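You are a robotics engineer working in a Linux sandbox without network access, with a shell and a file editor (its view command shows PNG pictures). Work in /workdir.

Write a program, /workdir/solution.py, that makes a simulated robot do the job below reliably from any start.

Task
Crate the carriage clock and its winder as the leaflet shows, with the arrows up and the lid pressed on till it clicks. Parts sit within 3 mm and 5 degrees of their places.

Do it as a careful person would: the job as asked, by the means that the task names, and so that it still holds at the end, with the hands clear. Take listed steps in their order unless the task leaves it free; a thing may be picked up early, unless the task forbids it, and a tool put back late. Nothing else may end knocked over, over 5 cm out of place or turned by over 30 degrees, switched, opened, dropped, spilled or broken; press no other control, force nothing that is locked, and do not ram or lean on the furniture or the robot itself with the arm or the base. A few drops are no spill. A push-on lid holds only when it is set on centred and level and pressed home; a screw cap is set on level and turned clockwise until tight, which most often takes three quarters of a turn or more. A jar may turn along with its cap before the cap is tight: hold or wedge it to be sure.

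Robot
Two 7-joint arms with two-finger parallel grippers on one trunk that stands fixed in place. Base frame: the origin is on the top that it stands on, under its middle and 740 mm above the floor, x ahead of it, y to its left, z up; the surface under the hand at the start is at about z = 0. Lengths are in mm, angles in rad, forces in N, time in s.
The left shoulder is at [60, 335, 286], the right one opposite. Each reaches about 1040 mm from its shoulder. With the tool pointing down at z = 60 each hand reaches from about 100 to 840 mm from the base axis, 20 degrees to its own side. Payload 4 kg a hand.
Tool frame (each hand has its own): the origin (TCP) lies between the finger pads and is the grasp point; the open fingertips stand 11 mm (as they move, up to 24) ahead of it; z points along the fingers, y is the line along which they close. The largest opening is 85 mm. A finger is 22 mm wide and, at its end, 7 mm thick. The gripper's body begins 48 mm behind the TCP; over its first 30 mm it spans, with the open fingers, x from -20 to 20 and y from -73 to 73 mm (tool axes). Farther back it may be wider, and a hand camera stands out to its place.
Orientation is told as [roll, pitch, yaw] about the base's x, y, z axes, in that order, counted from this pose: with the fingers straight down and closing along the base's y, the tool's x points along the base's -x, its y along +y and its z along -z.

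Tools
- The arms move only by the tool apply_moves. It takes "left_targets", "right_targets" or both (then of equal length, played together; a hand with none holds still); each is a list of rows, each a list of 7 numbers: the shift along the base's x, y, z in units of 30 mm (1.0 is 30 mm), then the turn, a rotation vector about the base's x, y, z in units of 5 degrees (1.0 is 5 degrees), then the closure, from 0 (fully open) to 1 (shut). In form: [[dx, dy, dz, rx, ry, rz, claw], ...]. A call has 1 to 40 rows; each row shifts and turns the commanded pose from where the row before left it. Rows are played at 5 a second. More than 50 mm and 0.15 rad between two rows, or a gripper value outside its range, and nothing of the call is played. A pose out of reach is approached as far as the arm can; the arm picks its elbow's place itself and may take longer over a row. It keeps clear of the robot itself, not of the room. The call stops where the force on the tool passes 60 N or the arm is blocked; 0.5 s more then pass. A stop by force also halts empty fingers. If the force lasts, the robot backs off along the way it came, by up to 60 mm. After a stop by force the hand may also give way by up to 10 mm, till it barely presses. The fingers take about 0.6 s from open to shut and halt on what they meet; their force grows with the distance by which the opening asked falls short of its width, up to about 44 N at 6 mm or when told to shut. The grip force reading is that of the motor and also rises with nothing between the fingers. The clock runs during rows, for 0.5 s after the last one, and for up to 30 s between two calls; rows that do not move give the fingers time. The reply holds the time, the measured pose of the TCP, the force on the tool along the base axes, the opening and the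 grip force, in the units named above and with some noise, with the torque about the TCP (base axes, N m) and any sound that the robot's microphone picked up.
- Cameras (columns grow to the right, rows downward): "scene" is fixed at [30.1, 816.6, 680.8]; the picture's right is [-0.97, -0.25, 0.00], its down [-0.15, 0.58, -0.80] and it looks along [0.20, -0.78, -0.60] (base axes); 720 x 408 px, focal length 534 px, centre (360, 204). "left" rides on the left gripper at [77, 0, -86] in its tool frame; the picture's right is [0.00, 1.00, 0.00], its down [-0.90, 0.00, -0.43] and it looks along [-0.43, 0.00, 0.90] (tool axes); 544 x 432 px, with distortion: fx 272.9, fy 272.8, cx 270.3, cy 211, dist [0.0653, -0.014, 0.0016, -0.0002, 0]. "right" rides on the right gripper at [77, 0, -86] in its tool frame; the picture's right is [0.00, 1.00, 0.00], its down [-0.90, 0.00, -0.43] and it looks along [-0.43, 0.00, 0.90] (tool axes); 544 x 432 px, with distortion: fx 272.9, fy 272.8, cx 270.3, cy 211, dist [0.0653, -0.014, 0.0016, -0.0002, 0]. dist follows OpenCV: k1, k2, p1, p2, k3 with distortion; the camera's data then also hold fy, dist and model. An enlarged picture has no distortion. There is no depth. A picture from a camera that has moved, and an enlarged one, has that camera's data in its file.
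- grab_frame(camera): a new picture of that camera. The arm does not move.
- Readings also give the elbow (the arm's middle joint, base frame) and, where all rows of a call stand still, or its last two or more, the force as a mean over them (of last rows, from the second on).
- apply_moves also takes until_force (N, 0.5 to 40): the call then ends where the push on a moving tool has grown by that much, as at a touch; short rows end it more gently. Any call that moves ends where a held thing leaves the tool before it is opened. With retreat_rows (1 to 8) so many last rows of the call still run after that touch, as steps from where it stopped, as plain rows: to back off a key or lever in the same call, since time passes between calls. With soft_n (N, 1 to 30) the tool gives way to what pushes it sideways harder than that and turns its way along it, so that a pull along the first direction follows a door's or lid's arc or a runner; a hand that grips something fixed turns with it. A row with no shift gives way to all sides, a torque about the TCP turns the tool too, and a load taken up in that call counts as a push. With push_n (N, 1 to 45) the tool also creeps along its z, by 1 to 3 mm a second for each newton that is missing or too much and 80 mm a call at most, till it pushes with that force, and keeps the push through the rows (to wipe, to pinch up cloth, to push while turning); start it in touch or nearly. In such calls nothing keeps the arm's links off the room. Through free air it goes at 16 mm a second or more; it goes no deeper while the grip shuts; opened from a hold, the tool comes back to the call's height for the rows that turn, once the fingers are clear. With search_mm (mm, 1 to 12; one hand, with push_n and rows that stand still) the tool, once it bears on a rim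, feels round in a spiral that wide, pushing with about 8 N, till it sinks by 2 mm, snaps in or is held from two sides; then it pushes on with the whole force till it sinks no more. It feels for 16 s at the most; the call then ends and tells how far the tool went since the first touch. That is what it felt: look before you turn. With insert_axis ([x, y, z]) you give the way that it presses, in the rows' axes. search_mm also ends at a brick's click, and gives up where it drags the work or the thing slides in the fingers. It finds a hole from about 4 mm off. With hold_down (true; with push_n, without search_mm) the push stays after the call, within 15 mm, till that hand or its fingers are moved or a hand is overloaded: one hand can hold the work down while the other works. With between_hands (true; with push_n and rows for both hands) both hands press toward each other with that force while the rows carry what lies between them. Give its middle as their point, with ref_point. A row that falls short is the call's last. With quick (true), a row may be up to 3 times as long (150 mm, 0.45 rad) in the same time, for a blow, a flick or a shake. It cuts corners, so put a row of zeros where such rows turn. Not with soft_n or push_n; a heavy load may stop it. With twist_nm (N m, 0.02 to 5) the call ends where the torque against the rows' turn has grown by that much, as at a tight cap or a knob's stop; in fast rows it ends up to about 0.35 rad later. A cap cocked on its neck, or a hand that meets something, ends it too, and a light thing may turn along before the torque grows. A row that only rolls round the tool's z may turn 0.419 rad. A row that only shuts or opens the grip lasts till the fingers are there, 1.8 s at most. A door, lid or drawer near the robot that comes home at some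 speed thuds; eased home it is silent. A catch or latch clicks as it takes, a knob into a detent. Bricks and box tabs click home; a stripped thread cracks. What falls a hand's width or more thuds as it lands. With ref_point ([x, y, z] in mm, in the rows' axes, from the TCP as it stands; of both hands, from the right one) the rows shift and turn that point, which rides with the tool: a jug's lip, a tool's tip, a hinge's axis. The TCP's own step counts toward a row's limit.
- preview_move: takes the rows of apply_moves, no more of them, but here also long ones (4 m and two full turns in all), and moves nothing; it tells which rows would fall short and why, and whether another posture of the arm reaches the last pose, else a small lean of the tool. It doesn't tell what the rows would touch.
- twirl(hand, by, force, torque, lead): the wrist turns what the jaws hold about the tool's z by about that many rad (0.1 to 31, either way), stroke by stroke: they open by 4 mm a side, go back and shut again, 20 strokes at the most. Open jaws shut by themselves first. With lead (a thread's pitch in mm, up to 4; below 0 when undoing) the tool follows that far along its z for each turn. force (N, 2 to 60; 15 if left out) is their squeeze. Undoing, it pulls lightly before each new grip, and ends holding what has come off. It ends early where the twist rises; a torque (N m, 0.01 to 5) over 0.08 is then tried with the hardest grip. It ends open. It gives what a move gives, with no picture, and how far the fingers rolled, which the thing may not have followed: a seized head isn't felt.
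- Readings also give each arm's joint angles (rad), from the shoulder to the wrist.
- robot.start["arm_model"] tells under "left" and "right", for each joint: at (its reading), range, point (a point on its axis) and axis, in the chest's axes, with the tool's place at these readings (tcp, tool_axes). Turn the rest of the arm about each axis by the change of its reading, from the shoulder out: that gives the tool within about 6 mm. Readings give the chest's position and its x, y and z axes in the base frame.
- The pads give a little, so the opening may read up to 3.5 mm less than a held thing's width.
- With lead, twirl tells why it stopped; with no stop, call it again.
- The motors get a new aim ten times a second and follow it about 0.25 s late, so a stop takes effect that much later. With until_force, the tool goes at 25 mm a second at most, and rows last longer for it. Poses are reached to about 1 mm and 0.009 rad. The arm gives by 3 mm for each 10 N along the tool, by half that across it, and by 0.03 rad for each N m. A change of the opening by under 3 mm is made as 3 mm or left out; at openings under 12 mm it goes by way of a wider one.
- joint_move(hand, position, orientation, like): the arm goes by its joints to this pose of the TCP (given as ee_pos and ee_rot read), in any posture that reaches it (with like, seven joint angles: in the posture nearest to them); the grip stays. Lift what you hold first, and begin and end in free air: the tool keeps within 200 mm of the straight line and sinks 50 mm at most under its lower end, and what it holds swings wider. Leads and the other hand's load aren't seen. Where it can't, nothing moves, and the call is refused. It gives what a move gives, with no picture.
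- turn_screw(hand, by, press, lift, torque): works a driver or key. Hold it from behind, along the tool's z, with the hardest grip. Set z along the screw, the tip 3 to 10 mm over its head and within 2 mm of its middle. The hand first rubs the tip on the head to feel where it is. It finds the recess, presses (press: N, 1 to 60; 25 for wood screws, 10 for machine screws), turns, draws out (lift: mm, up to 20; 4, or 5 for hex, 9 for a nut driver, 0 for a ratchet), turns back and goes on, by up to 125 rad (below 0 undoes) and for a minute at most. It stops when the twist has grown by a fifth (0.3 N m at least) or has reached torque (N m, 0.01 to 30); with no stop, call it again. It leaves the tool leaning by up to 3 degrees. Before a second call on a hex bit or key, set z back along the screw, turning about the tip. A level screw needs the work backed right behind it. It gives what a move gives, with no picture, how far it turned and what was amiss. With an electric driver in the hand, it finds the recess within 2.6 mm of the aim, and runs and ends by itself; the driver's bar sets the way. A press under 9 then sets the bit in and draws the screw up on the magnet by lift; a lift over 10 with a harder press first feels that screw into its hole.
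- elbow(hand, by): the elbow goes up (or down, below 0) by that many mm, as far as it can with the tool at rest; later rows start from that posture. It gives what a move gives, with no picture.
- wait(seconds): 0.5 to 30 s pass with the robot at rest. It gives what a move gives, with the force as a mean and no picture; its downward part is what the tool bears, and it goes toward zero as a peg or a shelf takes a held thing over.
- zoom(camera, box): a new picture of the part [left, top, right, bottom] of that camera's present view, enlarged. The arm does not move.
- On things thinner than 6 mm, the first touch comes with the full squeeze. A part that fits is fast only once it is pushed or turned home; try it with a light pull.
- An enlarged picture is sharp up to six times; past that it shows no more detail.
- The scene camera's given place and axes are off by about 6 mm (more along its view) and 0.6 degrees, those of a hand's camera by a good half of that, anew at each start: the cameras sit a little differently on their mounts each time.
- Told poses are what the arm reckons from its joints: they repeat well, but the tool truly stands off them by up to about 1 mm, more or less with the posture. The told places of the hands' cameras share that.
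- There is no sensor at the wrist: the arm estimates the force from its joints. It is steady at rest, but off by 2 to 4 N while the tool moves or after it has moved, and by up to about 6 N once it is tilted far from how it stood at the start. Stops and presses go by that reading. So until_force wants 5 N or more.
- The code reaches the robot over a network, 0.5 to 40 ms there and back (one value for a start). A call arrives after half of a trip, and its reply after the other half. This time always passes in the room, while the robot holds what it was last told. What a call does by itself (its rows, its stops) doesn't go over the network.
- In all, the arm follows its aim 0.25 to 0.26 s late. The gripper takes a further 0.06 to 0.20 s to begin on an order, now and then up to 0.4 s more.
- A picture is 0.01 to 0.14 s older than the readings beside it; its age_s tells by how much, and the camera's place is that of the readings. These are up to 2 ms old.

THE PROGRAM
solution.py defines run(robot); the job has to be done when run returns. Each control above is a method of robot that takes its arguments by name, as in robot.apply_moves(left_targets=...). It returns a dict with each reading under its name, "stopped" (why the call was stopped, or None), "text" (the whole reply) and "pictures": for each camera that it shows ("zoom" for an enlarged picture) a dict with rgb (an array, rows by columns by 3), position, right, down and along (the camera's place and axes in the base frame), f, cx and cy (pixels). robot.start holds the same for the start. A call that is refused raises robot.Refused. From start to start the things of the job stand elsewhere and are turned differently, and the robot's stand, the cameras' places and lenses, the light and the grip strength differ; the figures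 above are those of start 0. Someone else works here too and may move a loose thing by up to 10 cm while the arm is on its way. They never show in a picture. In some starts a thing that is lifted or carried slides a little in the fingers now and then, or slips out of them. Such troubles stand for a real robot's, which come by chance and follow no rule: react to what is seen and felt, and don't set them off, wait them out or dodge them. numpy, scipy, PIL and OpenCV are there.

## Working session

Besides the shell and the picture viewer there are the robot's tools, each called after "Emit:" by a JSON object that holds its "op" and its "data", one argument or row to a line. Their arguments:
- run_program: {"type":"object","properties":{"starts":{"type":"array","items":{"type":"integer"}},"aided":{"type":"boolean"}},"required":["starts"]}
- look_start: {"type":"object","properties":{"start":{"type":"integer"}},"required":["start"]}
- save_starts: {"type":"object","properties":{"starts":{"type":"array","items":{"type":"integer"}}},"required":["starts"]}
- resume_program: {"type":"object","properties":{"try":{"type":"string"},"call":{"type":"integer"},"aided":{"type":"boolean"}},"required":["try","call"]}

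Start 0 reads:
t: 0.0
left_ee_pos: [334.9, 170.8, 247.5]
left_ee_rot: [0.0, 0.0, 0.0]
left_contact_force: [0.0, 0.0, 0.0]
left_wrist_torque: [0.0, 0.0, 0.0]
left_opening: 85.1
left_finger_force: 0.0
left_joint angles: [-0.087, 0.143, -0.682, 1.946, 0.101, 1.086, 2.505]
left_elbow: [115.1, 342.1, 702.9]
right_ee_pos: [331.6, -178.8, 297.3]
right_ee_rot: [0.0, 0.0, 0.0]
right_contact_force: [0.0, 0.0, 0.0]
right_wrist_torque: [0.0, 0.0, 0.0]
right_opening: 85.1
right_finger_force: 0.0
right_joint angles: [1.641, 0.771, 2.061, 1.89, -0.665, 1.656, -2.639]
right_elbow: [53.9, -31.9, 584.0]
chest position: [-0.1, 0.1, 285.7]
chest axes: [[1.0, 0.0004, 0.0], [-0.0004, 1.0, 0.0], [0.0, 0.0, 1.0]]
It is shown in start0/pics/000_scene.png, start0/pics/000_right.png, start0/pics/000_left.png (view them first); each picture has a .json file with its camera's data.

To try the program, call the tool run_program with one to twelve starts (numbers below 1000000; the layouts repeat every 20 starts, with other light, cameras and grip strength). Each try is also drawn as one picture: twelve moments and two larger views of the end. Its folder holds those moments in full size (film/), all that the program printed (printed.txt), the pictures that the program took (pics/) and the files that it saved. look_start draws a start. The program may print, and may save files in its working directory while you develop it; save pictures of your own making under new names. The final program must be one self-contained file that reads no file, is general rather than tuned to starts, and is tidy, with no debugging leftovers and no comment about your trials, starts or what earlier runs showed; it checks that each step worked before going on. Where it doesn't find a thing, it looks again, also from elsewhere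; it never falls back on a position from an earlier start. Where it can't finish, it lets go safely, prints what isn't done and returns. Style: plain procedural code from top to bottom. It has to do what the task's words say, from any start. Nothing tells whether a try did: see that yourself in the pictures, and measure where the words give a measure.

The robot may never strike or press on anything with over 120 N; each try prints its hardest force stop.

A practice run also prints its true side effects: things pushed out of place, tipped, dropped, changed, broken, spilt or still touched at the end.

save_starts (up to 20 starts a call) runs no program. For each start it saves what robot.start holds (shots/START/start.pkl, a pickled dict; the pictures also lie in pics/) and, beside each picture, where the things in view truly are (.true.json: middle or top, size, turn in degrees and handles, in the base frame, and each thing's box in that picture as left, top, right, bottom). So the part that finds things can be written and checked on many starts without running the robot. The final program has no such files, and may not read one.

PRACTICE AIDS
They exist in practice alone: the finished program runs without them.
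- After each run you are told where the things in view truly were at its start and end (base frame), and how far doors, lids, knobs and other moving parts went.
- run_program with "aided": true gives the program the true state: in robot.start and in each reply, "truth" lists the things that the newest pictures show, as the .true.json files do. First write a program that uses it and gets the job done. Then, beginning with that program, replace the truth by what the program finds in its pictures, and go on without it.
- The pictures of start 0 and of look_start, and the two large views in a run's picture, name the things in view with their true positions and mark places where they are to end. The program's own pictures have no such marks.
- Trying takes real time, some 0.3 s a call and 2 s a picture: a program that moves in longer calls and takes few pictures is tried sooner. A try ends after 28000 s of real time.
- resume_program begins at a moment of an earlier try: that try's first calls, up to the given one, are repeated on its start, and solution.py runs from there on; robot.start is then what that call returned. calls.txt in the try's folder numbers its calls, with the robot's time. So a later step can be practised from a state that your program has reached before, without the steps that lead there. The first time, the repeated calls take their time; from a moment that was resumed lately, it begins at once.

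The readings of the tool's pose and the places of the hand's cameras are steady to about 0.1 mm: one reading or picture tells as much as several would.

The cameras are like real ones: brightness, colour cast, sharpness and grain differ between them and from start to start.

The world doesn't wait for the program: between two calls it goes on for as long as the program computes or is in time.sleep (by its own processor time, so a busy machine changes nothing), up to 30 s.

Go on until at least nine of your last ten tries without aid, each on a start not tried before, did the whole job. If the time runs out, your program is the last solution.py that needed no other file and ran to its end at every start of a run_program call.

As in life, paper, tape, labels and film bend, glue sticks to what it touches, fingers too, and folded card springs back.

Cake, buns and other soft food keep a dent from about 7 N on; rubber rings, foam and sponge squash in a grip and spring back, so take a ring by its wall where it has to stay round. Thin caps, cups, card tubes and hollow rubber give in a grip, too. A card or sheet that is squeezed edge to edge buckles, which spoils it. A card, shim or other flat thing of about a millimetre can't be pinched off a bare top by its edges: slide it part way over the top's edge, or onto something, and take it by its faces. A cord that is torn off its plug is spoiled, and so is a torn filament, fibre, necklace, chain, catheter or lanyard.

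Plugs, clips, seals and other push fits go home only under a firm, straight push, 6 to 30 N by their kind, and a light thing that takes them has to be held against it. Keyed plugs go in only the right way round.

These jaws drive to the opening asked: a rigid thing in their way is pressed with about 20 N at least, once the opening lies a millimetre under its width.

```bash
cd /workdir; ls -laR . | head -50; cat start0/pics/*.json; nproc; free -g; python3 -V
```

```text
.:
total 16
drwxr-xr-x  4 agent agent 4096 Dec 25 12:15 .
drwxr-xr-x 22 root  root  4096 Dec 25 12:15 ..
drwxr-xr-x  2 agent agent 4096 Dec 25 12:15 pics
drwxr-xr-x  3 agent agent 4096 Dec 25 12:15 start0

./pics:
total 8
drwxr-xr-x 2 agent agent 4096 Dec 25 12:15 .
drwxr-xr-x 4 agent agent 4096 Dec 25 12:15 ..

./start0:
total 12
drwxr-xr-x 3 agent agent 4096 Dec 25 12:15 .
drwxr-xr-x 4 agent agent 4096 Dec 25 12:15 ..
drwxr-xr-x 2 agent agent 4096 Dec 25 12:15 pics

./start0/pics:
total 1076
drwxr-xr-x 2 agent agent   4096 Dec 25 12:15 .
drwxr-xr-x 3 agent agent   4096 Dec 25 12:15 ..
-rw-r--r-- 1 agent agent    271 Jan  1  1970 000_left.json
-rw-r--r-- 1 agent agent 331488 Jan  1  1970 000_left.png
-rw-r--r-- 1 agent agent    272 Jan  1  1970 000_right.json
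-rw-r--r-- 1 agent agent 317845 Jan  1  1970 000_right.png
-rw-r--r-- 1 agent agent    194 Jan  1  1970 000_scene.json
-rw-r--r-- 1 agent agent 427965 Jan  1  1970 000_scene.png
{"position": [258.1, 170.9, 334.0], "right": [-0.0012, 1.0, -0.0021], "down": [0.9031, 0.002, 0.4295], "along": [0.4295, -0.0014, -0.9031], "f": 272.9, "cx": 270.3, "cy": 211.0, "fy": 272.8, "dist": [0.0653, -0.014, 0.0016, -0.0002, 0], "model": "radial", "age_s": 0.049}{"position": [254.0, -178.7, 383.2], "right": [-0.0001, 1.0, -0.0023], "down": [0.9031, 0.0011, 0.4294], "along": [0.4294, -0.002, -0.9031], "f": 272.9, "cx": 270.3, "cy": 211.0, "fy": 272.8, "dist": [0.0653, -0.014, 0.0016, -0.0002, 0], "model": "radial", "age_s": 0.051}{"position": [30.1, 816.6, 680.8], "right": [-0.9681, -0.2504, 0.0], "down": [-0.1496, 0.5783, -0.802], "along": [0.2008, -0.7764, -0.5974], "f": 534.0, "cx": 360.0, "cy": 204.0, "age_s": 0.047}2
               total        used        free      shared  buff/cache   available
Mem:               3           0           3           0           0           3
Swap:              0           0           0
Python 3.13.15
```

View /workdir/start0/pics/000_scene.png

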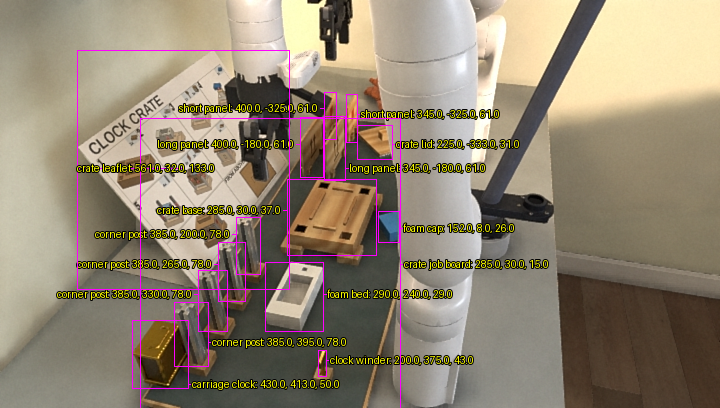

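View /workdir/start0/pics/000_right.png

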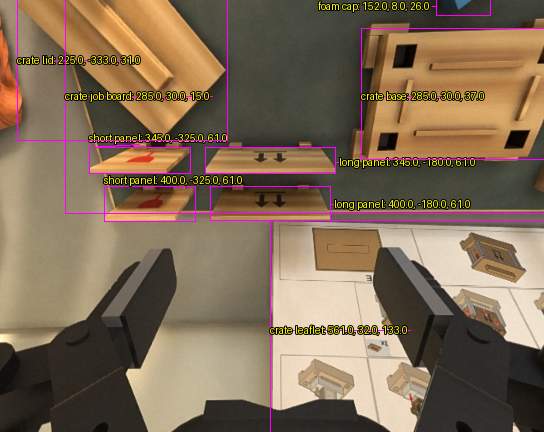

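View /workdir/start0/pics/000_left.png

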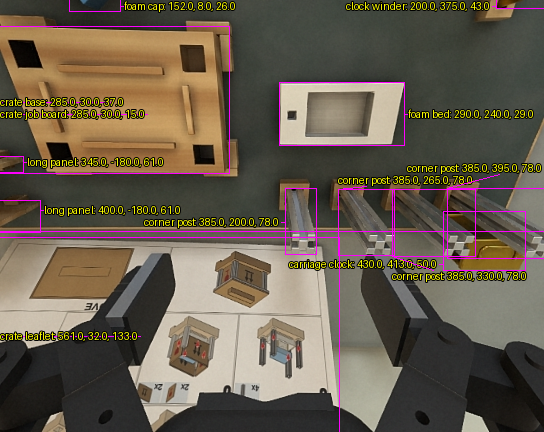

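Emit:
{"op": "save_starts", "data": {
  "starts": [0,1,2,3,4,5,6,7,8,9,10,11,12,13,14,15,16,17,18,19]
}}

```text
shots/0: start.pkl, pics/000_scene.true.json, pics/000_right.true.json, pics/000_left.true.json
shots/1: start.pkl, pics/000_scene.true.json, pics/000_right.true.json, pics/000_left.true.json
shots/2: start.pkl, pics/000_scene.true.json, pics/000_right.true.json, pics/000_left.true.json
shots/3: start.pkl, pics/000_scene.true.json, pics/000_right.true.json, pics/000_left.true.json
shots/4: start.pkl, pics/000_scene.true.json, pics/000_right.true.json, pics/000_left.true.json
shots/5: start.pkl, pics/000_scene.true.json, pics/000_right.true.json, pics/000_left.true.json
shots/6: start.pkl, pics/000_scene.true.json, pics/000_right.true.json, pics/000_left.true.json
shots/7: start.pkl, pics/000_scene.true.json, pics/000_right.true.json, pics/000_left.true.json
shots/8: start.pkl, pics/000_scene.true.json, pics/000_right.true.json, pics/000_left.true.json
shots/9: start.pkl, pics/000_scene.true.json, pics/000_right.true.json, pics/000_left.true.json
shots/10: start.pkl, pics/000_scene.true.json, pics/000_right.true.json, pics/000_left.true.json
shots/11: start.pkl, pics/000_scene.true.json, pics/000_right.true.json, pics/000_left.true.json
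shots/12: start.pkl, pics/000_scene.true.json, pics/000_right.true.json, pics/000_left.true.json
shots/13: start.pkl, pics/000_scene.true.json, pics/000_right.true.json, pics/000_left.true.json
shots/14: start.pkl, pics/000_scene.true.json, pics/000_right.true.json, pics/000_left.true.json
shots/15: start.pkl, pics/000_scene.true.json, pics/000_right.true.json, pics/000_left.true.json
shots/16: start.pkl, pics/000_scene.true.json, pics/000_right.true.json, pics/000_left.true.json
shots/17: start.pkl, pics/000_scene.true.json, pics/000_right.true.json, pics/000_left.true.json
shots/18: start.pkl, pics/000_scene.true.json, pics/000_right.true.json, pics/000_left.true.json
shots/19: start.pkl, pics/000_scene.true.json, pics/000_right.true.json, pics/000_left.true.json
```

```bash
cd /workdir; ls -R shots/0; cat shots/0/pics/000_scene.true.json; echo; python3 -c "
import pickle
d=pickle.load(open('shots/0/start.pkl','rb'))
for k,v in d.items():
    if k=='pictures':
        for c,p in v.items(): print(c,{a:(b if a!='rgb' else b.shape) for a,b in p.items()})
    else: print(k,repr(v))
"
```

```text
shots/0:
pics
start.pkl

shots/0/pics:
000_left.json
000_left.png
000_left.true.json
000_right.json
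000_right.png
000_right.true.json
000_scene.json
000_scene.png
000_scene.true.json
{"time_s": 0.0, "things": [{"name": "foam bed", "centre": [290.0, 240.0, 29.0], "size": [118.0, 58.0, 30.0], "yaw": -90.0, "tilt": 0, "foot_top_z": [14.0, 44.0], "box": [265, 262, 323, 331]}, {"name": "carriage clock", "centre": [430.0, 413.0, 50.0], "size": [62.0, 40.0, 72.0], "yaw": 91.0, "tilt": 0, "foot_top_z": [14.0, 86.0], "box": [132, 320, 188, 388]}, {"name": "clock winder", "centre": [200.0, 375.0, 43.0], "size": [24.0, 7.0, 50.0], "yaw": -90.0, "tilt": 0, "foot_top_z": [18.0, 68.0], "box": [318, 350, 326, 376]}, {"name": "foam cap", "centre": [152.0, 8.0, 26.0], "size": [84.0, 58.0, 23.0], "yaw": 36.0, "tilt": 0, "foot_top_z": [14.0, 37.0], "box": [378, 211, 399, 242]}, {"name": "corner post", "centre": [385.0, 200.0, 78.0], "size": [20.0, 20.0, 119.0], "yaw": -90.0, "tilt": 0, "foot_top_z": [18.0, 137.0], "box": [236, 217, 260, 274]}, {"name": "corner post", "centre": [385.0, 265.0, 78.0], "size": [20.0, 20.0, 119.0], "yaw": -90.0, "tilt": 0, "foot_top_z": [18.0, 137.0], "box": [218, 242, 245, 301]}, {"name": "corner post", "centre": [385.0, 330.0, 78.0], "size": [20.0, 20.0, 119.0], "yaw": -90.0, "tilt": 0, "foot_top_z": [18.0, 137.0], "box": [198, 270, 227, 331]}, {"name": "corner post", "centre": [385.0, 395.0, 78.0], "size": [20.0, 20.0, 119.0], "yaw": -90.0, "tilt": 0, "foot_top_z": [18.0, 137.0], "box": [174, 302, 208, 366]}, {"name": "long panel", "centre": [400.0, -180.0, 61.0], "size": [134.0, 5.0, 94.0], "yaw": -90.0, "tilt": 0, "foot_top_z": [14.0, 108.0], "box": [300, 117, 323, 177]}, {"name": "short panel", "centre": [400.0, -325.0, 61.0], "size": [76.0, 5.0, 94.0], "yaw": -90.0, "tilt": 0, "foot_top_z": [14.0, 108.0], "box": [324, 92, 336, 139]}, {"name": "long panel",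 "centre": [345.0, -180.0, 61.0], "size": [134.0, 5.0, 94.0], "yaw": -90.0, "tilt": 0, "foot_top_z": [14.0, 108.0], "box": [324, 116, 345, 180]}, {"name": "short panel", "centre": [345.0, -325.0, 61.0], "size": [76.0, 5.0, 94.0], "yaw": -90.0, "tilt": 0, "foot_top_z": [14.0, 108.0], "box": [346, 94, 357, 142]}, {"name": "crate lid", "centre": [225.0, -333.0, 31.0], "size": [176.0, 118.0, 34.0], "yaw": -139.0, "tilt": 0, "foot_top_z": [14.0, 48.0], "box": [357, 125, 392, 159]}, {"name": "crate base", "centre": [285.0, 30.0, 37.0], "size": [184.0, 126.0, 46.0], "yaw": -90.0, "tilt": 0, "foot_top_z": [14.0, 60.0], "box": [287, 179, 376, 255]}, {"name": "crate job board", "centre": [285.0, 30.0, 15.0], "size": [880.0, 310.0, 30.0], "yaw": -90.0, "tilt": 0, "foot_top_z": [0.0, 30.0], "box": [140, 118, 400, 408]}, {"name": "crate leaflet", "centre": [561.0, 32.0, 133.0], "size": [420.0, 193.0, 265.0], "yaw": -92.0, "tilt": 0, "foot_top_z": [0.0, 265.0], "box": [77, 50, 289, 289]}]}
stopped None
text 't: 0.0\nleft_ee_pos: [334.9, 170.8, 247.5]\nleft_ee_rot: [0.0, 0.0, 0.0]\nleft_contact_force: [0.0, 0.0, 0.0]\nleft_wrist_torque: [0.0, 0.0, 0.0]\nleft_opening: 85.1\nleft_finger_force: 0.0\nleft_joint angles: [-0.087, 0.143, -0.682, 1.946, 0.101, 1.086, 2.505]\nleft_elbow: [115.1, 342.1, 702.9]\nright_ee_pos: [331.6, -178.8, 297.3]\nright_ee_rot: [0.0, 0.0, 0.0]\nright_contact_force: [0.0, 0.0, 0.0]\nright_wrist_torque: [0.0, 0.0, 0.0]\nright_opening: 85.1\nright_finger_force: 0.0\nright_joint angles: [1.641, 0.771, 2.061, 1.89, -0.665, 1.656, -2.639]\nright_elbow: [53.9, -31.9, 584.0]\nchest position: [-0.1, 0.1, 285.7]\nchest axes: [[1.0, 0.0004, 0.0], [-0.0004, 1.0, 0.0], [0.0, 0.0, 1.0]]'
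t 0.0
left_ee_pos [334.9, 170.8, 247.5]
left_ee_rot [0.0, 0.0, 0.0]
left_contact_force [0.0, 0.0, 0.0]
left_wrist_torque [0.0, 0.0, 0.0]
left_opening 85.1
left_finger_force 0.0
left_joint angles [-0.087, 0.143, -0.682, 1.946, 0.101, 1.086, 2.505]
left_elbow [115.1, 342.1, 702.9]
right_ee_pos [331.6, -178.8, 297.3]
right_ee_rot [0.0, 0.0, 0.0]
right_contact_force [0.0, 0.0, 0.0]
right_wrist_torque [0.0, 0.0, 0.0]
right_opening 85.1
right_finger_force 0.0
right_joint angles [1.641, 0.771, 2.061, 1.89, -0.665, 1.656, -2.639]
right_elbow [53.9, -31.9, 584.0]
chest position [-0.1, 0.1, 285.7]
chest axes [[1.0, 0.0004, 0.0], [-0.0004, 1.0, 0.0], [0.0, 0.0, 1.0]]
scene {'position': array([ 30.1, 816.6, 680.8]), 'right': array([-0.9681, -0.2504,  0.    ]), 'down': array([-0.1496,  0.5783, -0.802 ]), 'along': array([ 0.2008, -0.7764, -0.5974]), 'f': 534.0, 'cx': 360.0, 'cy': 204.0, 'age_s': 0.047, 'rgb': (408, 720, 3)}
right {'position': array([ 254. , -178.7,  383.2]), 'right': array([-1.0e-04,  1.0e+00, -2.3e-03]), 'down': array([0.9031, 0.0011, 0.4294]), 'along': array([ 0.4294, -0.002 , -0.9031]), 'f': 272.9, 'cx': 270.3, 'cy': 211.0, 'fy': 272.8, 'dist': array([ 0.0653, -0.014 ,  0.0016, -0.0002,  0.    ]), 'model': 'radial', 'age_s': 0.051, 'rgb': (432, 544, 3)}
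left {'position': array([258.1, 170.9, 334. ]), 'right': array([-0.0012,  1.    , -0.0021]), 'down': array([0.9031, 0.002 , 0.4295]), 'along': array([ 0.4295, -0.0014, -0.9031]), 'f': 272.9, 'cx': 270.3, 'cy': 211.0, 'fy': 272.8, 'dist': array([ 0.0653, -0.014 ,  0.0016, -0.0002,  0.    ]), 'model': 'radial', 'age_s': 0.049, 'rgb': (432, 544, 3)}
arm_model {'left': {'at': [-0.08744, 0.14294, -0.68173, 1.94639, 0.10193, 1.08559, 2.50437], 'range': [[-3.05433, 3.05433], [-2.19911, 2.19911], [-3.05433, 3.05433], [0.03491, 2.53073], [-3.05433, 3.05433], [-2.04204, 2.04204], [-3.05433, 3.05433]], 'point': [[60.0, 330.0, -128.3], [59.5, 335.4, 0.0], [88.8, 344.3, 208.3], [115.1, 341.7, 417.1], [259.9, 226.7, 320.5], [335.2, 170.9, 271.2], [335.1, 170.7, 103.7]], 'axis': [[0.0, 0.0, -1.0], [-0.0873, 0.9962, 0.0], [0.1419, 0.0124, 0.9898], [0.5535, 0.828, -0.0897], [0.7114, -0.5261, -0.4659], [0.5947, 0.804, 0.0002], [0.0005, -0.0001, -1.0]], 'slides': [False, False, False, False, False, False, False], 'tcp': [335.2, 170.7, -38.3], 'tool_axes': [[-1.0, -0.0003, -0.0005], [-0.0003, 1.0, -0.0001], [0.0005, -0.0001, -1.0]]}, 'right': {'at': [1.64026, 0.77091, 2.06141, 1.89037, -0.6648, 1.65667, -2.63894], 'range': [[-3.05433, 3.05433], [-2.19911, 2.19911], [-3.05433, 3.05433], [0.03491, 2.53073], [-3.05433, 3.05433], [-2.04204, 2.04204], [-3.05433, 3.05433]], 'point': [[60.0, -330.0, -128.3], [65.4, -329.6, 0.0], [61.6, -183.0, 150.9], [54.1, -32.5, 297.9], [238.7, -128.4, 312.0], [331.3, -179.1, 321.2], [331.5, -179.0, 153.7]], 'axis': [[0.0, 0.0, 1.0], [-0.9976, -0.0693, 0.0], [0.0483, -0.6951, -0.7173], [0.4262, 0.6638, -0.6145], [-0.8728, 0.4804, -0.0864], [0.4822, 0.8761, 0.0], [-0.0005, 0.0002, 1.0]], 'slides': [False, False, False, False, False, False, False], 'tcp': [331.5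, -179.0, 11.7], 'tool_axes': [[-1.0, 0.0005, -0.0005], [0.0005, 1.0, -0.0002], [0.0005, -0.0002, -1.0]]}}
```

```bash
cd /workdir; python3 -c "
import json,pickle
for s in range(20):
    seen={}
    for c in ('scene','left','right'):
        for t in json.load(open(f'shots/{s}/pics/000_{c}.true.json'))['things']:
            seen[(t['name'],tuple(t['centre']))]=t
    d=pickle.load(open(f'shots/{s}/start.pkl','rb'))
    print('==',s,d['left_ee_pos'],d['right_ee_pos'],d['chest position'],d['scene']['position'])
    for k,t in sorted(seen.items()):
        print('   ',t['name'],t['centre'],t['size'],t['yaw'],t['tilt'],[x for x in t if x not in ('name','centre','size','yaw','tilt','foot_top_z','box')])
" | head -220
```

```text
Traceback (most recent call last):
  File "<string>", line 9, in <module>
    print('==',s,d['left_ee_pos'],d['right_ee_pos'],d['chest position'],d['scene']['position'])
                                                                        ~^^^^^^^^^
KeyError: 'scene'
```

```bash
cd /workdir; python3 -c "
import pickle,numpy as np
from PIL import Image
for part in range(2):
    ims=[pickle.load(open(f'shots/{s}/start.pkl','rb'))['scene']['rgb'] for s in range(part*10,part*10+10)]
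    rows=[np.hstack([im[:, 40:560] for im in ims[i*4:i*4+4]]+[np.zeros((408,520,3),np.uint8)]*(4-len(ims[i*4:i*4+4]))) for i in range(3)]
    Image.fromarray(np.vstack(rows)).save(f'/tmp/sc{part}.png')
"
```

```text
Traceback (most recent call last):
  File "<string>", line 5, in <module>
    ims=[pickle.load(open(f'shots/{s}/start.pkl','rb'))['scene']['rgb'] for s in range(part*10,part*10+10)]
         ~~~~~~~~~~~~~~~~~~~~~~~~~~~~~~~~~~~~~~~~~~~~~~^^^^^^^^^
KeyError: 'scene'
```

```bash
cd /workdir; python3 -c "
import json,pickle
for s in range(20):
    seen={}
    for c in ('scene','left','right'):
        for t in json.load(open(f'shots/{s}/pics/000_{c}.true.json'))['things']:
            seen[(t['name'],tuple(t['centre']))]=t
    d=pickle.load(open(f'shots/{s}/start.pkl','rb'))
    print('==',s,d['left_ee_pos'],d['right_ee_pos'],d['chest position'],d['pictures']['scene']['position'])
    for k,t in sorted(seen.items()):
        print('   ',t['name'],*[int(v) for v in t['centre']],'|',*[int(v) for v in t['size']],'|',int(t['yaw']),t['tilt'],*[x for x in t if x not in ('name','centre','size','yaw','tilt','foot_top_z','box')])
" 
```

```text
== 0 [334.9, 170.8, 247.5] [331.6, -178.8, 297.3] [-0.1, 0.1, 285.7] [ 30.1 816.6 680.8]
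    carriage clock 430 413 50 | 62 40 72 | 91 0
    clock winder 200 375 43 | 24 7 50 | -90 0
    corner post 385 200 78 | 20 20 119 | -90 0
    corner post 385 265 78 | 20 20 119 | -90 0
    corner post 385 330 78 | 20 20 119 | -90 0
    corner post 385 395 78 | 20 20 119 | -90 0
    crate base 285 30 37 | 184 126 46 | -90 0
    crate job board 285 30 15 | 880 310 30 | -90 0
    crate leaflet 561 32 133 | 420 193 265 | -92 0
    crate lid 225 -333 31 | 176 118 34 | -139 0
    foam bed 290 240 29 | 118 58 30 | -90 0
    foam cap 152 8 26 | 84 58 23 | 36 0
    long panel 345 -180 61 | 134 5 94 | -90 0
    long panel 400 -180 61 | 134 5 94 | -90 0
    short panel 345 -325 61 | 76 5 94 | -90 0
    short panel 400 -325 61 | 76 5 94 | -90 0
== 1 [452.1, -84.6, 247.4] [203.4, -775.9, 296.2] [0.1, -0.0, 285.9] [-292.3  372.9 1284.8]
    carriage clock 431 213 50 | 62 40 72 | -34 0
    clock winder 250 125 43 | 24 7 50 | -90 0
    corner post 435 -50 78 | 20 20 119 | -90 0
    corner post 435 15 78 | 20 20 119 | -90 0
    corner post 435 80 78 | 20 20 119 | -90 0
    corner post 435 145 78 | 20 20 119 | -90 0
    crate base 335 -220 37 | 184 126 46 | -90 0
    crate leaflet 614 -219 133 | 420 193 265 | -89 0
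    crate lid 218 -487 31 | 176 118 34 | 48 0
    foam bed 306 -12 29 | 118 58 30 | -125 0
    foam cap 148 -35 20 | 84 58 23 | -34 10
    long panel 395 -430 61 | 134 5 94 | -90 0
    long panel 450 -430 61 | 134 5 94 | -90 0Traceback (most recent call last):
  File "<string>", line 11, in <module>
    print('   ',t['name'],*[int(v) for v in t['centre']],'|',*[int(v) for v in t['size']],'|',int(t['yaw']),t['tilt'],*[x for x in t if x not in ('name','centre','size','yaw','tilt','foot_top_z','box')])
                                                                               ~^^^^^^^^
KeyError: 'size'
```

```bash
cd /workdir; python3 -c "
import pickle,numpy as np
from PIL import Image
for part in range(4):
    ims=[pickle.load(open(f'shots/{s}/start.pkl','rb'))['pictures']['scene']['rgb'] for s in range(part*6,min(20,part*6+6))]
    ims+= [np.zeros_like(ims[0])]*(6-len(ims))
    rows=[np.hstack(ims[i*2:i*2+2]) for i in range(3)]
    Image.fromarray(np.vstack(rows)).save(f'/tmp/sc{part}.png')
"
```

```text
(no output)
```

```bash
cd /workdir; python3 -c "
import json,pickle
ab={'carriage clock':'clk','clock winder':'win','corner post':'post','crate base':'base','crate job board':'board','crate leaflet':'leaf','crate lid':'lid','foam bed':'bed','foam cap':'cap','long panel':'L','short panel':'S'}
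for s in range(20):
    seen={}
    for c in ('scene','left','right'):
        for t in json.load(open(f'shots/{s}/pics/000_{c}.true.json'))['things']:
            if 'size' not in t: 
                if c=='scene':print('  ??',t)
                continue
            seen[(t['name'],tuple(t['centre']))]=t
    d=pickle.load(open(f'shots/{s}/start.pkl','rb'))
    print('==',s,d['left_ee_pos'],d['right_ee_pos'],d['chest position'],d['pictures']['scene']['position'])
    o=[]
    for k,t in sorted(seen.items()):
        o.append(ab.get(t['name'],t['name'])+' '+' '.join(str(int(v)) for v in t['centre'])+' y%d'%t['yaw']+(' tilt%d'%t['tilt'] if t['tilt'] else ''))
    print('  '+'; '.join(o))
" 
```

```text
== 0 [334.9, 170.8, 247.5] [331.6, -178.8, 297.3] [-0.1, 0.1, 285.7] [ 30.1 816.6 680.8]
  clk 430 413 50 y91; win 200 375 43 y-90; post 385 200 78 y-90; post 385 265 78 y-90; post 385 330 78 y-90; post 385 395 78 y-90; base 285 30 37 y-90; board 285 30 15 y-90; leaf 561 32 133 y-92; lid 225 -333 31 y-139; bed 290 240 29 y-90; cap 152 8 26 y36; L 345 -180 61 y-90; L 400 -180 61 y-90; S 345 -325 61 y-90; S 400 -325 61 y-90
  ?? {'name': 'orange t-shirt', 'centre': [321.0, -820.0, 32.0], 'corners': [[218.0, -819.0, 11.0], [371.0, -935.0, 12.0], [431.0, -840.0, 6.0], [248.0, -724.0, 4.0]], 'top_z': 108.0, 'own_corners': [[236.0, -835.0, 2.0], [313.0, -817.0, 1.0], [369.0, -919.0, 1.0], [264.0, -747.0, 1.0]], 'lies_open': 0.2, 'neck': [411.0, -848.0, 2.0], 'box': [494, 99, 524, 144]}
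== 1 [452.1, -84.6, 247.4] [203.4, -775.9, 296.2] [0.1, -0.0, 285.9] [-292.3  372.9 1284.8]
  clk 431 213 50 y-34; win 250 125 43 y-90; post 435 -50 78 y-90; post 435 15 78 y-90; post 435 80 78 y-90; post 435 145 78 y-90; base 335 -220 37 y-90; leaf 614 -219 133 y-89; lid 218 -487 31 y48; bed 306 -12 29 y-125; cap 148 -35 20 y-34 tilt10; L 395 -430 61 y-90; L 450 -430 61 y-90; S 395 -575 61 y-90; S 450 -575 61 y-90
== 2 [458.7, 292.1, 247.7] [454.6, -69.0, 247.7] [0.1, -0.0, 285.8] [-312.5 -469.9 1188.3]
  clk 485 382 50 y-100; win 250 425 43 y-90; post 435 250 78 y-90; post 435 315 78 y-90; post 435 380 78 y-90; post 435 445 78 y-90; base 335 80 37 y-90; board 335 80 15 y-90; leaf 615 80 133 y-90; lid 239 -223 31 y-135; bed 346 306 29 y126; cap 197 155 26 y99; L 395 -130 61 y-90; L 450 -130 61 y-90; S 395 -275 61 y-90; S 450 -275 61 y-90
== 3 [330.0, 179.8, 377.4] [358.4, -116.0, 299.3] [-0.2, -0.0, 285.9] [-286.5 1335.6 1133.7]
  clk 551 387 20 y-100 tilt90; win 250 375 43 y-90; post 435 200 78 y-90; post 435 265 78 y-90; post 435 330 78 y-90; post 435 395 78 y-90; base 335 30 37 y-90; board 335 30 15 y-90; leaf 616 -52 133 y-90; lid 278 -278 31 y165; bed 340 240 29 y-90; cap 164 136 22 y-169 tilt13; L 395 -180 61 y-90; L 450 -180 61 y-90; S 395 -325 61 y-90; S 450 -325 61 y-90
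  ?? {'name': 'towel', 'centre': [322.0, 736.0, 21.0], 'corners': [[188.0, 737.0, 4.0], [331.0, 625.0, 4.0], [420.0, 800.0, 3.0], [351.0, 892.0, 5.0]], 'top_z': 76.0, 'own_corners': [[286.0, 709.0, 3.0], [372.0, 631.0, 3.0], [351.0, 892.0, 5.0], [188.0, 737.0, 4.0]], 'lies_open': 0.3, 'box': [106, 318, 226, 403]}
== 4 [333.9, 707.3, 297.8] [371.6, -56.9, 285.1] [-0.0, 0.0, 285.8] [-554.6  918.2 1038.6]
  clk 334 393 50 y157; win 250 425 43 y-90; post 435 250 78 y-90; post 435 315 78 y-90; post 435 380 78 y-90; post 435 445 78 y-90; base 335 80 37 y-90; board 335 80 15 y-90; lid 281 -294 31 y-86; bed 340 290 29 y-90; cap 208 203 26 y-97; L 395 -130 61 y-90; L 450 -130 61 y-90; S 395 -275 61 y-90; S 450 -275 61 y-90
== 5 [345.6, 148.2, 247.3] [364.6, -92.6, 247.4] [0.1, 0.2, 285.8] [-9.890e+01  3.000e-01  7.967e+02]
  clk 329 538 20 y-13 tilt90; win 200 375 43 y-90; post 385 200 78 y-90; post 385 265 78 y-90; post 385 330 78 y-90; post 385 395 78 y-90; base 285 30 37 y-90; board 285 30 15 y-90; leaf 556 33 133 y-91; lid 214 -331 31 y-64; bed 273 256 29 y50; cap 95 165 20 y128 tilt10; L 345 -180 61 y-90; L 400 -180 61 y-90; S 345 -325 61 y-90; S 400 -325 61 y-90
== 6 [435.8, 399.1, 247.3] [375.8, 5.7, 247.2] [-0.3, -0.1, 285.7] [-1072.   2356.4  1569.5]
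  clk 255 629 20 y-155 tilt90; post 385 300 78 y-90; post 385 365 78 y-90; post 385 430 78 y-90; post 385 495 78 y-90; base 285 130 37 y-90; board 285 130 15 y-90; leaf 556 143 133 y-91; lid 141 -185 31 y-165; bed 305 332 29 y-88; cap 109 111 20 y85 tilt16; L 345 -80 61 y-90; L 400 -80 61 y-90; S 345 -225 61 y-90; S 400 -225 61 y-90
== 7 [447.4, 105.4, 247.2] [335.8, -171.0, 377.7] [0.1, 0.1, 285.9] [-94.  -16.1 802.6]
  clk 311 323 50 y-17; win 250 325 43 y-90; post 435 150 78 y-90; post 435 215 78 y-90; post 435 280 78 y-90; post 435 345 78 y-90; base 335 -20 37 y-90; board 335 -20 15 y-90; leaf 611 -15 133 y-90; lid 239 -342 31 y115; bed 369 201 29 y-77; cap 172 28 23 y-90 tilt26; L 395 -230 61 y-90; L 450 -230 61 y-90; S 395 -375 61 y-90; S 450 -375 61 y-90
== 8 [499.1, 378.7, 247.9] [451.3, -88.9, 247.8] [-0.2, -0.1, 285.9] [ 19.4 970.3 342.5]
  clk 307 450 50 y103; win 250 425 43 y-90; post 435 250 78 y-90; post 435 315 78 y-90; post 435 380 78 y-90; post 435 445 78 y-90; base 335 80 37 y-90; board 335 80 15 y-90; leaf 614 4 133 y-90; lid 219 -193 31 y-174; bed 329 259 29 y93; cap 169 233 23 y-146 tilt14; L 395 -130 61 y-90; L 450 -130 61 y-90; S 395 -275 61 y-90; S 450 -275 61 y-90
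== 9 [226.7, 637.7, 348.8] [376.1, 1.2, 280.2] [0.1, -0.1, 285.9] [-741.9 1340.9 1071. ]
  clk 311 415 50 y90; win 200 475 43 y-90; post 385 300 78 y-90; post 385 365 78 y-90; post 385 430 78 y-90; post 385 495 78 y-90; base 285 130 37 y-90; board 285 130 15 y-90; leaf 562 140 133 y-91; lid 135 -178 31 y20; bed 269 308 29 y-4; cap 132 84 26 y-104; L 345 -80 61 y-90; L 400 -80 61 y-90; S 345 -225 61 y-90; S 400 -225 61 y-90
== 10 [163.2, 658.9, 355.5] [373.6, 45.5, 274.0] [0.1, -0.1, 286.0] [-217.4  844.6  719.6]
  clk 386 520 50 y104; win 250 525 43 y-90; post 435 350 78 y-90; post 435 415 78 y-90; post 435 480 78 y-90; post 435 545 78 y-90; base 335 180 37 y-90; board 335 180 15 y-90; leaf 615 180 133 y-90; lid 215 -144 31 y48; bed 360 407 29 y110; cap 192 369 26 y-102; L 395 -30 61 y-90; L 450 -30 61 y-90; S 395 -175 61 y-90; S 450 -175 61 y-90
== 11 [532.0, 417.9, 247.4] [445.1, -115.5, 247.4] [0.0, -0.2, 285.8] [-322.8 -456.   708.6]
  clk 372 599 44 y-110 tilt19; win 250 475 43 y-90; post 435 300 78 y-90; post 435 365 78 y-90; post 435 430 78 y-90; post 435 495 78 y-90; base 335 130 37 y-90; board 335 130 15 y-90; leaf 615 130 133 y-90; lid 245 -223 31 y141; bed 474 111 29 y-93; cap 172 246 24 y14 tilt15; L 395 -80 61 y-90; L 450 -80 61 y-90; S 395 -225 61 y-90; S 450 -225 61 y-90
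== 12 [441.8, 128.6, 247.5] [338.8, -162.4, 377.8] [0.1, -0.2, 285.8] [-278.4  115.5 1377.4]
  clk 389 397 50 y5; win 250 325 43 y-90; post 435 150 78 y-90; post 435 215 78 y-90; post 435 280 78 y-90; post 435 345 78 y-90; base 335 -20 37 y-90; board 335 -20 15 y-90; leaf 615 -20 133 y-90; lid 268 -306 31 y-168; bed 329 155 29 y150; cap 184 188 26 y16; L 395 -230 61 y-90; L 450 -230 61 y-90; S 395 -375 61 y-90; S 450 -375 61 y-90
== 13 [441.3, 129.5, 247.6] [330.3, -179.9, 377.7] [-0.1, 0.0, 285.8] [ -52.    57.1 1057.4]
  clk 388 240 50 y90; win 250 325 43 y-90; post 435 150 78 y-90; post 435 215 78 y-90; post 435 280 78 y-90; post 435 345 78 y-90; base 335 -20 37 y-90; board 335 -20 15 y-90; leaf 615 -20 133 y-90; lid 257 -328 31 y-42; bed 459 39 29 y89; cap 160 -2 20 y90 tilt17; L 395 -230 61 y-90; L 450 -230 61 y-90; S 395 -375 61 y-90; S 450 -375 61 y-90
== 14 [502.9, 205.8, 247.5] [348.5, -142.2, 334.5] [-0.0, -0.1, 285.8] [-107.5  362.7  947.4]
  clk 548 304 20 y77 tilt90; win 250 325 43 y-90; post 435 150 78 y-90; post 435 215 78 y-90; post 435 280 78 y-90; post 435 345 78 y-90; base 335 -20 37 y-90; board 335 -20 15 y-90; leaf 608 33 133 y-91; lid 231 -350 31 y-16; bed 327 207 29 y0; cap 190 130 26 y-70; L 395 -230 61 y-90; L 450 -230 61 y-90; S 395 -375 61 y-90; S 450 -375 61 y-90
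  ?? {'name': 'orange t-shirt', 'centre': [321.0, -921.0, 32.0], 'corners': [[217.0, -919.0, 11.0], [371.0, -1035.0, 12.0], [431.0, -941.0, 6.0], [248.0, -824.0, 4.0]], 'top_z': 108.0, 'own_corners': [[236.0, -935.0, 2.0], [313.0, -917.0, 1.0], [369.0, -1019.0, 1.0], [264.0, -847.0, 1.0]], 'lies_open': 0.2, 'neck': [411.0, -949.0, 2.0]}
== 15 [543.1, -8.5, 291.9] [409.7, -627.3, 279.4] [0.0, -0.1, 285.7] [  75.1 -996.7  803.7]
  clk 305 4 50 y21; win 250 25 43 y-90; post 435 -150 78 y-90; post 435 -85 78 y-90; post 435 -20 78 y-90; post 435 45 78 y-90; base 335 -320 37 y-90; leaf 606 -300 133 y-89; lid 195 -577 31 y75; bed 340 -110 29 y-90; cap 142 -122 19 y175 tilt10; L 395 -530 61 y-90; L 450 -530 61 y-90; S 395 -675 61 y-90; S 450 -675 61 y-90
== 16 [444.8, 118.3, 246.9] [325.0, -190.3, 377.2] [-0.2, -0.0, 285.8] [  70.5  -34.7 1093.6]
  clk 487 286 50 y-112; win 250 325 43 y-90; post 435 150 78 y-90; post 435 215 78 y-90; post 435 280 78 y-90; post 435 345 78 y-90; base 335 -20 37 y-90; board 335 -20 15 y-90; leaf 613 -1 133 y-90; lid 230 -304 31 y175; bed 314 161 29 y-17; cap 185 -97 26 y-155; L 395 -230 61 y-90; L 450 -230 61 y-90; S 395 -375 61 y-90; S 450 -375 61 y-90
== 17 [457.1, 293.6, 246.8] [447.2, -110.5, 247.4] [-0.0, -0.1, 285.9] [-107.3 -115.1 1077. ]
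  clk 385 484 50 y-97; win 250 425 43 y-90; post 435 250 78 y-90; post 435 315 78 y-90; post 435 380 78 y-90; post 435 445 78 y-90; base 335 80 37 y-90; board 335 80 15 y-90; leaf 616 60 133 y-90; lid 279 -300 31 y-104; bed 340 290 29 y-90; cap 175 257 24 y-180 tilt19; L 395 -130 61 y-90; L 450 -130 61 y-90; S 395 -275 61 y-90; S 450 -275 61 y-90
== 18 [437.1, 554.6, 247.2] [376.2, 4.0, 247.2] [-0.1, -0.0, 285.9] [-283.8 1052.1  370.1]
  clk 434 681 20 y-154 tilt90; win 250 525 43 y-90; post 435 350 78 y-90; post 435 415 78 y-90; post 435 480 78 y-90; post 435 545 78 y-90; base 335 180 37 y-90; board 335 180 15 y-90; leaf 613 168 133 y-89; lid 213 -148 31 y-46; bed 340 390 29 y-90; cap 212 239 26 y-111; L 395 -30 61 y-90; L 450 -30 61 y-90; S 395 -175 61 y-90; S 450 -175 61 y-90
== 19 [379.6, 260.4, 247.5] [358.8, -112.7, 247.6] [-0.1, 0.1, 285.8] [ -31.9  166.3 1138.2]
  clk 466 467 43 y-175 tilt18; win 200 375 43 y-90; post 385 200 78 y-90; post 385 265 78 y-90; post 385 330 78 y-90; post 385 395 78 y-90; base 285 30 37 y-90; board 285 30 15 y-90; leaf 562 25 133 y-89; lid 204 -279 31 y106; bed 262 233 29 y29; cap 103 198 21 y138 tilt11; L 345 -180 61 y-90; L 400 -180 61 y-90; S 345 -325 61 y-90; S 400 -325 61 y-90
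```

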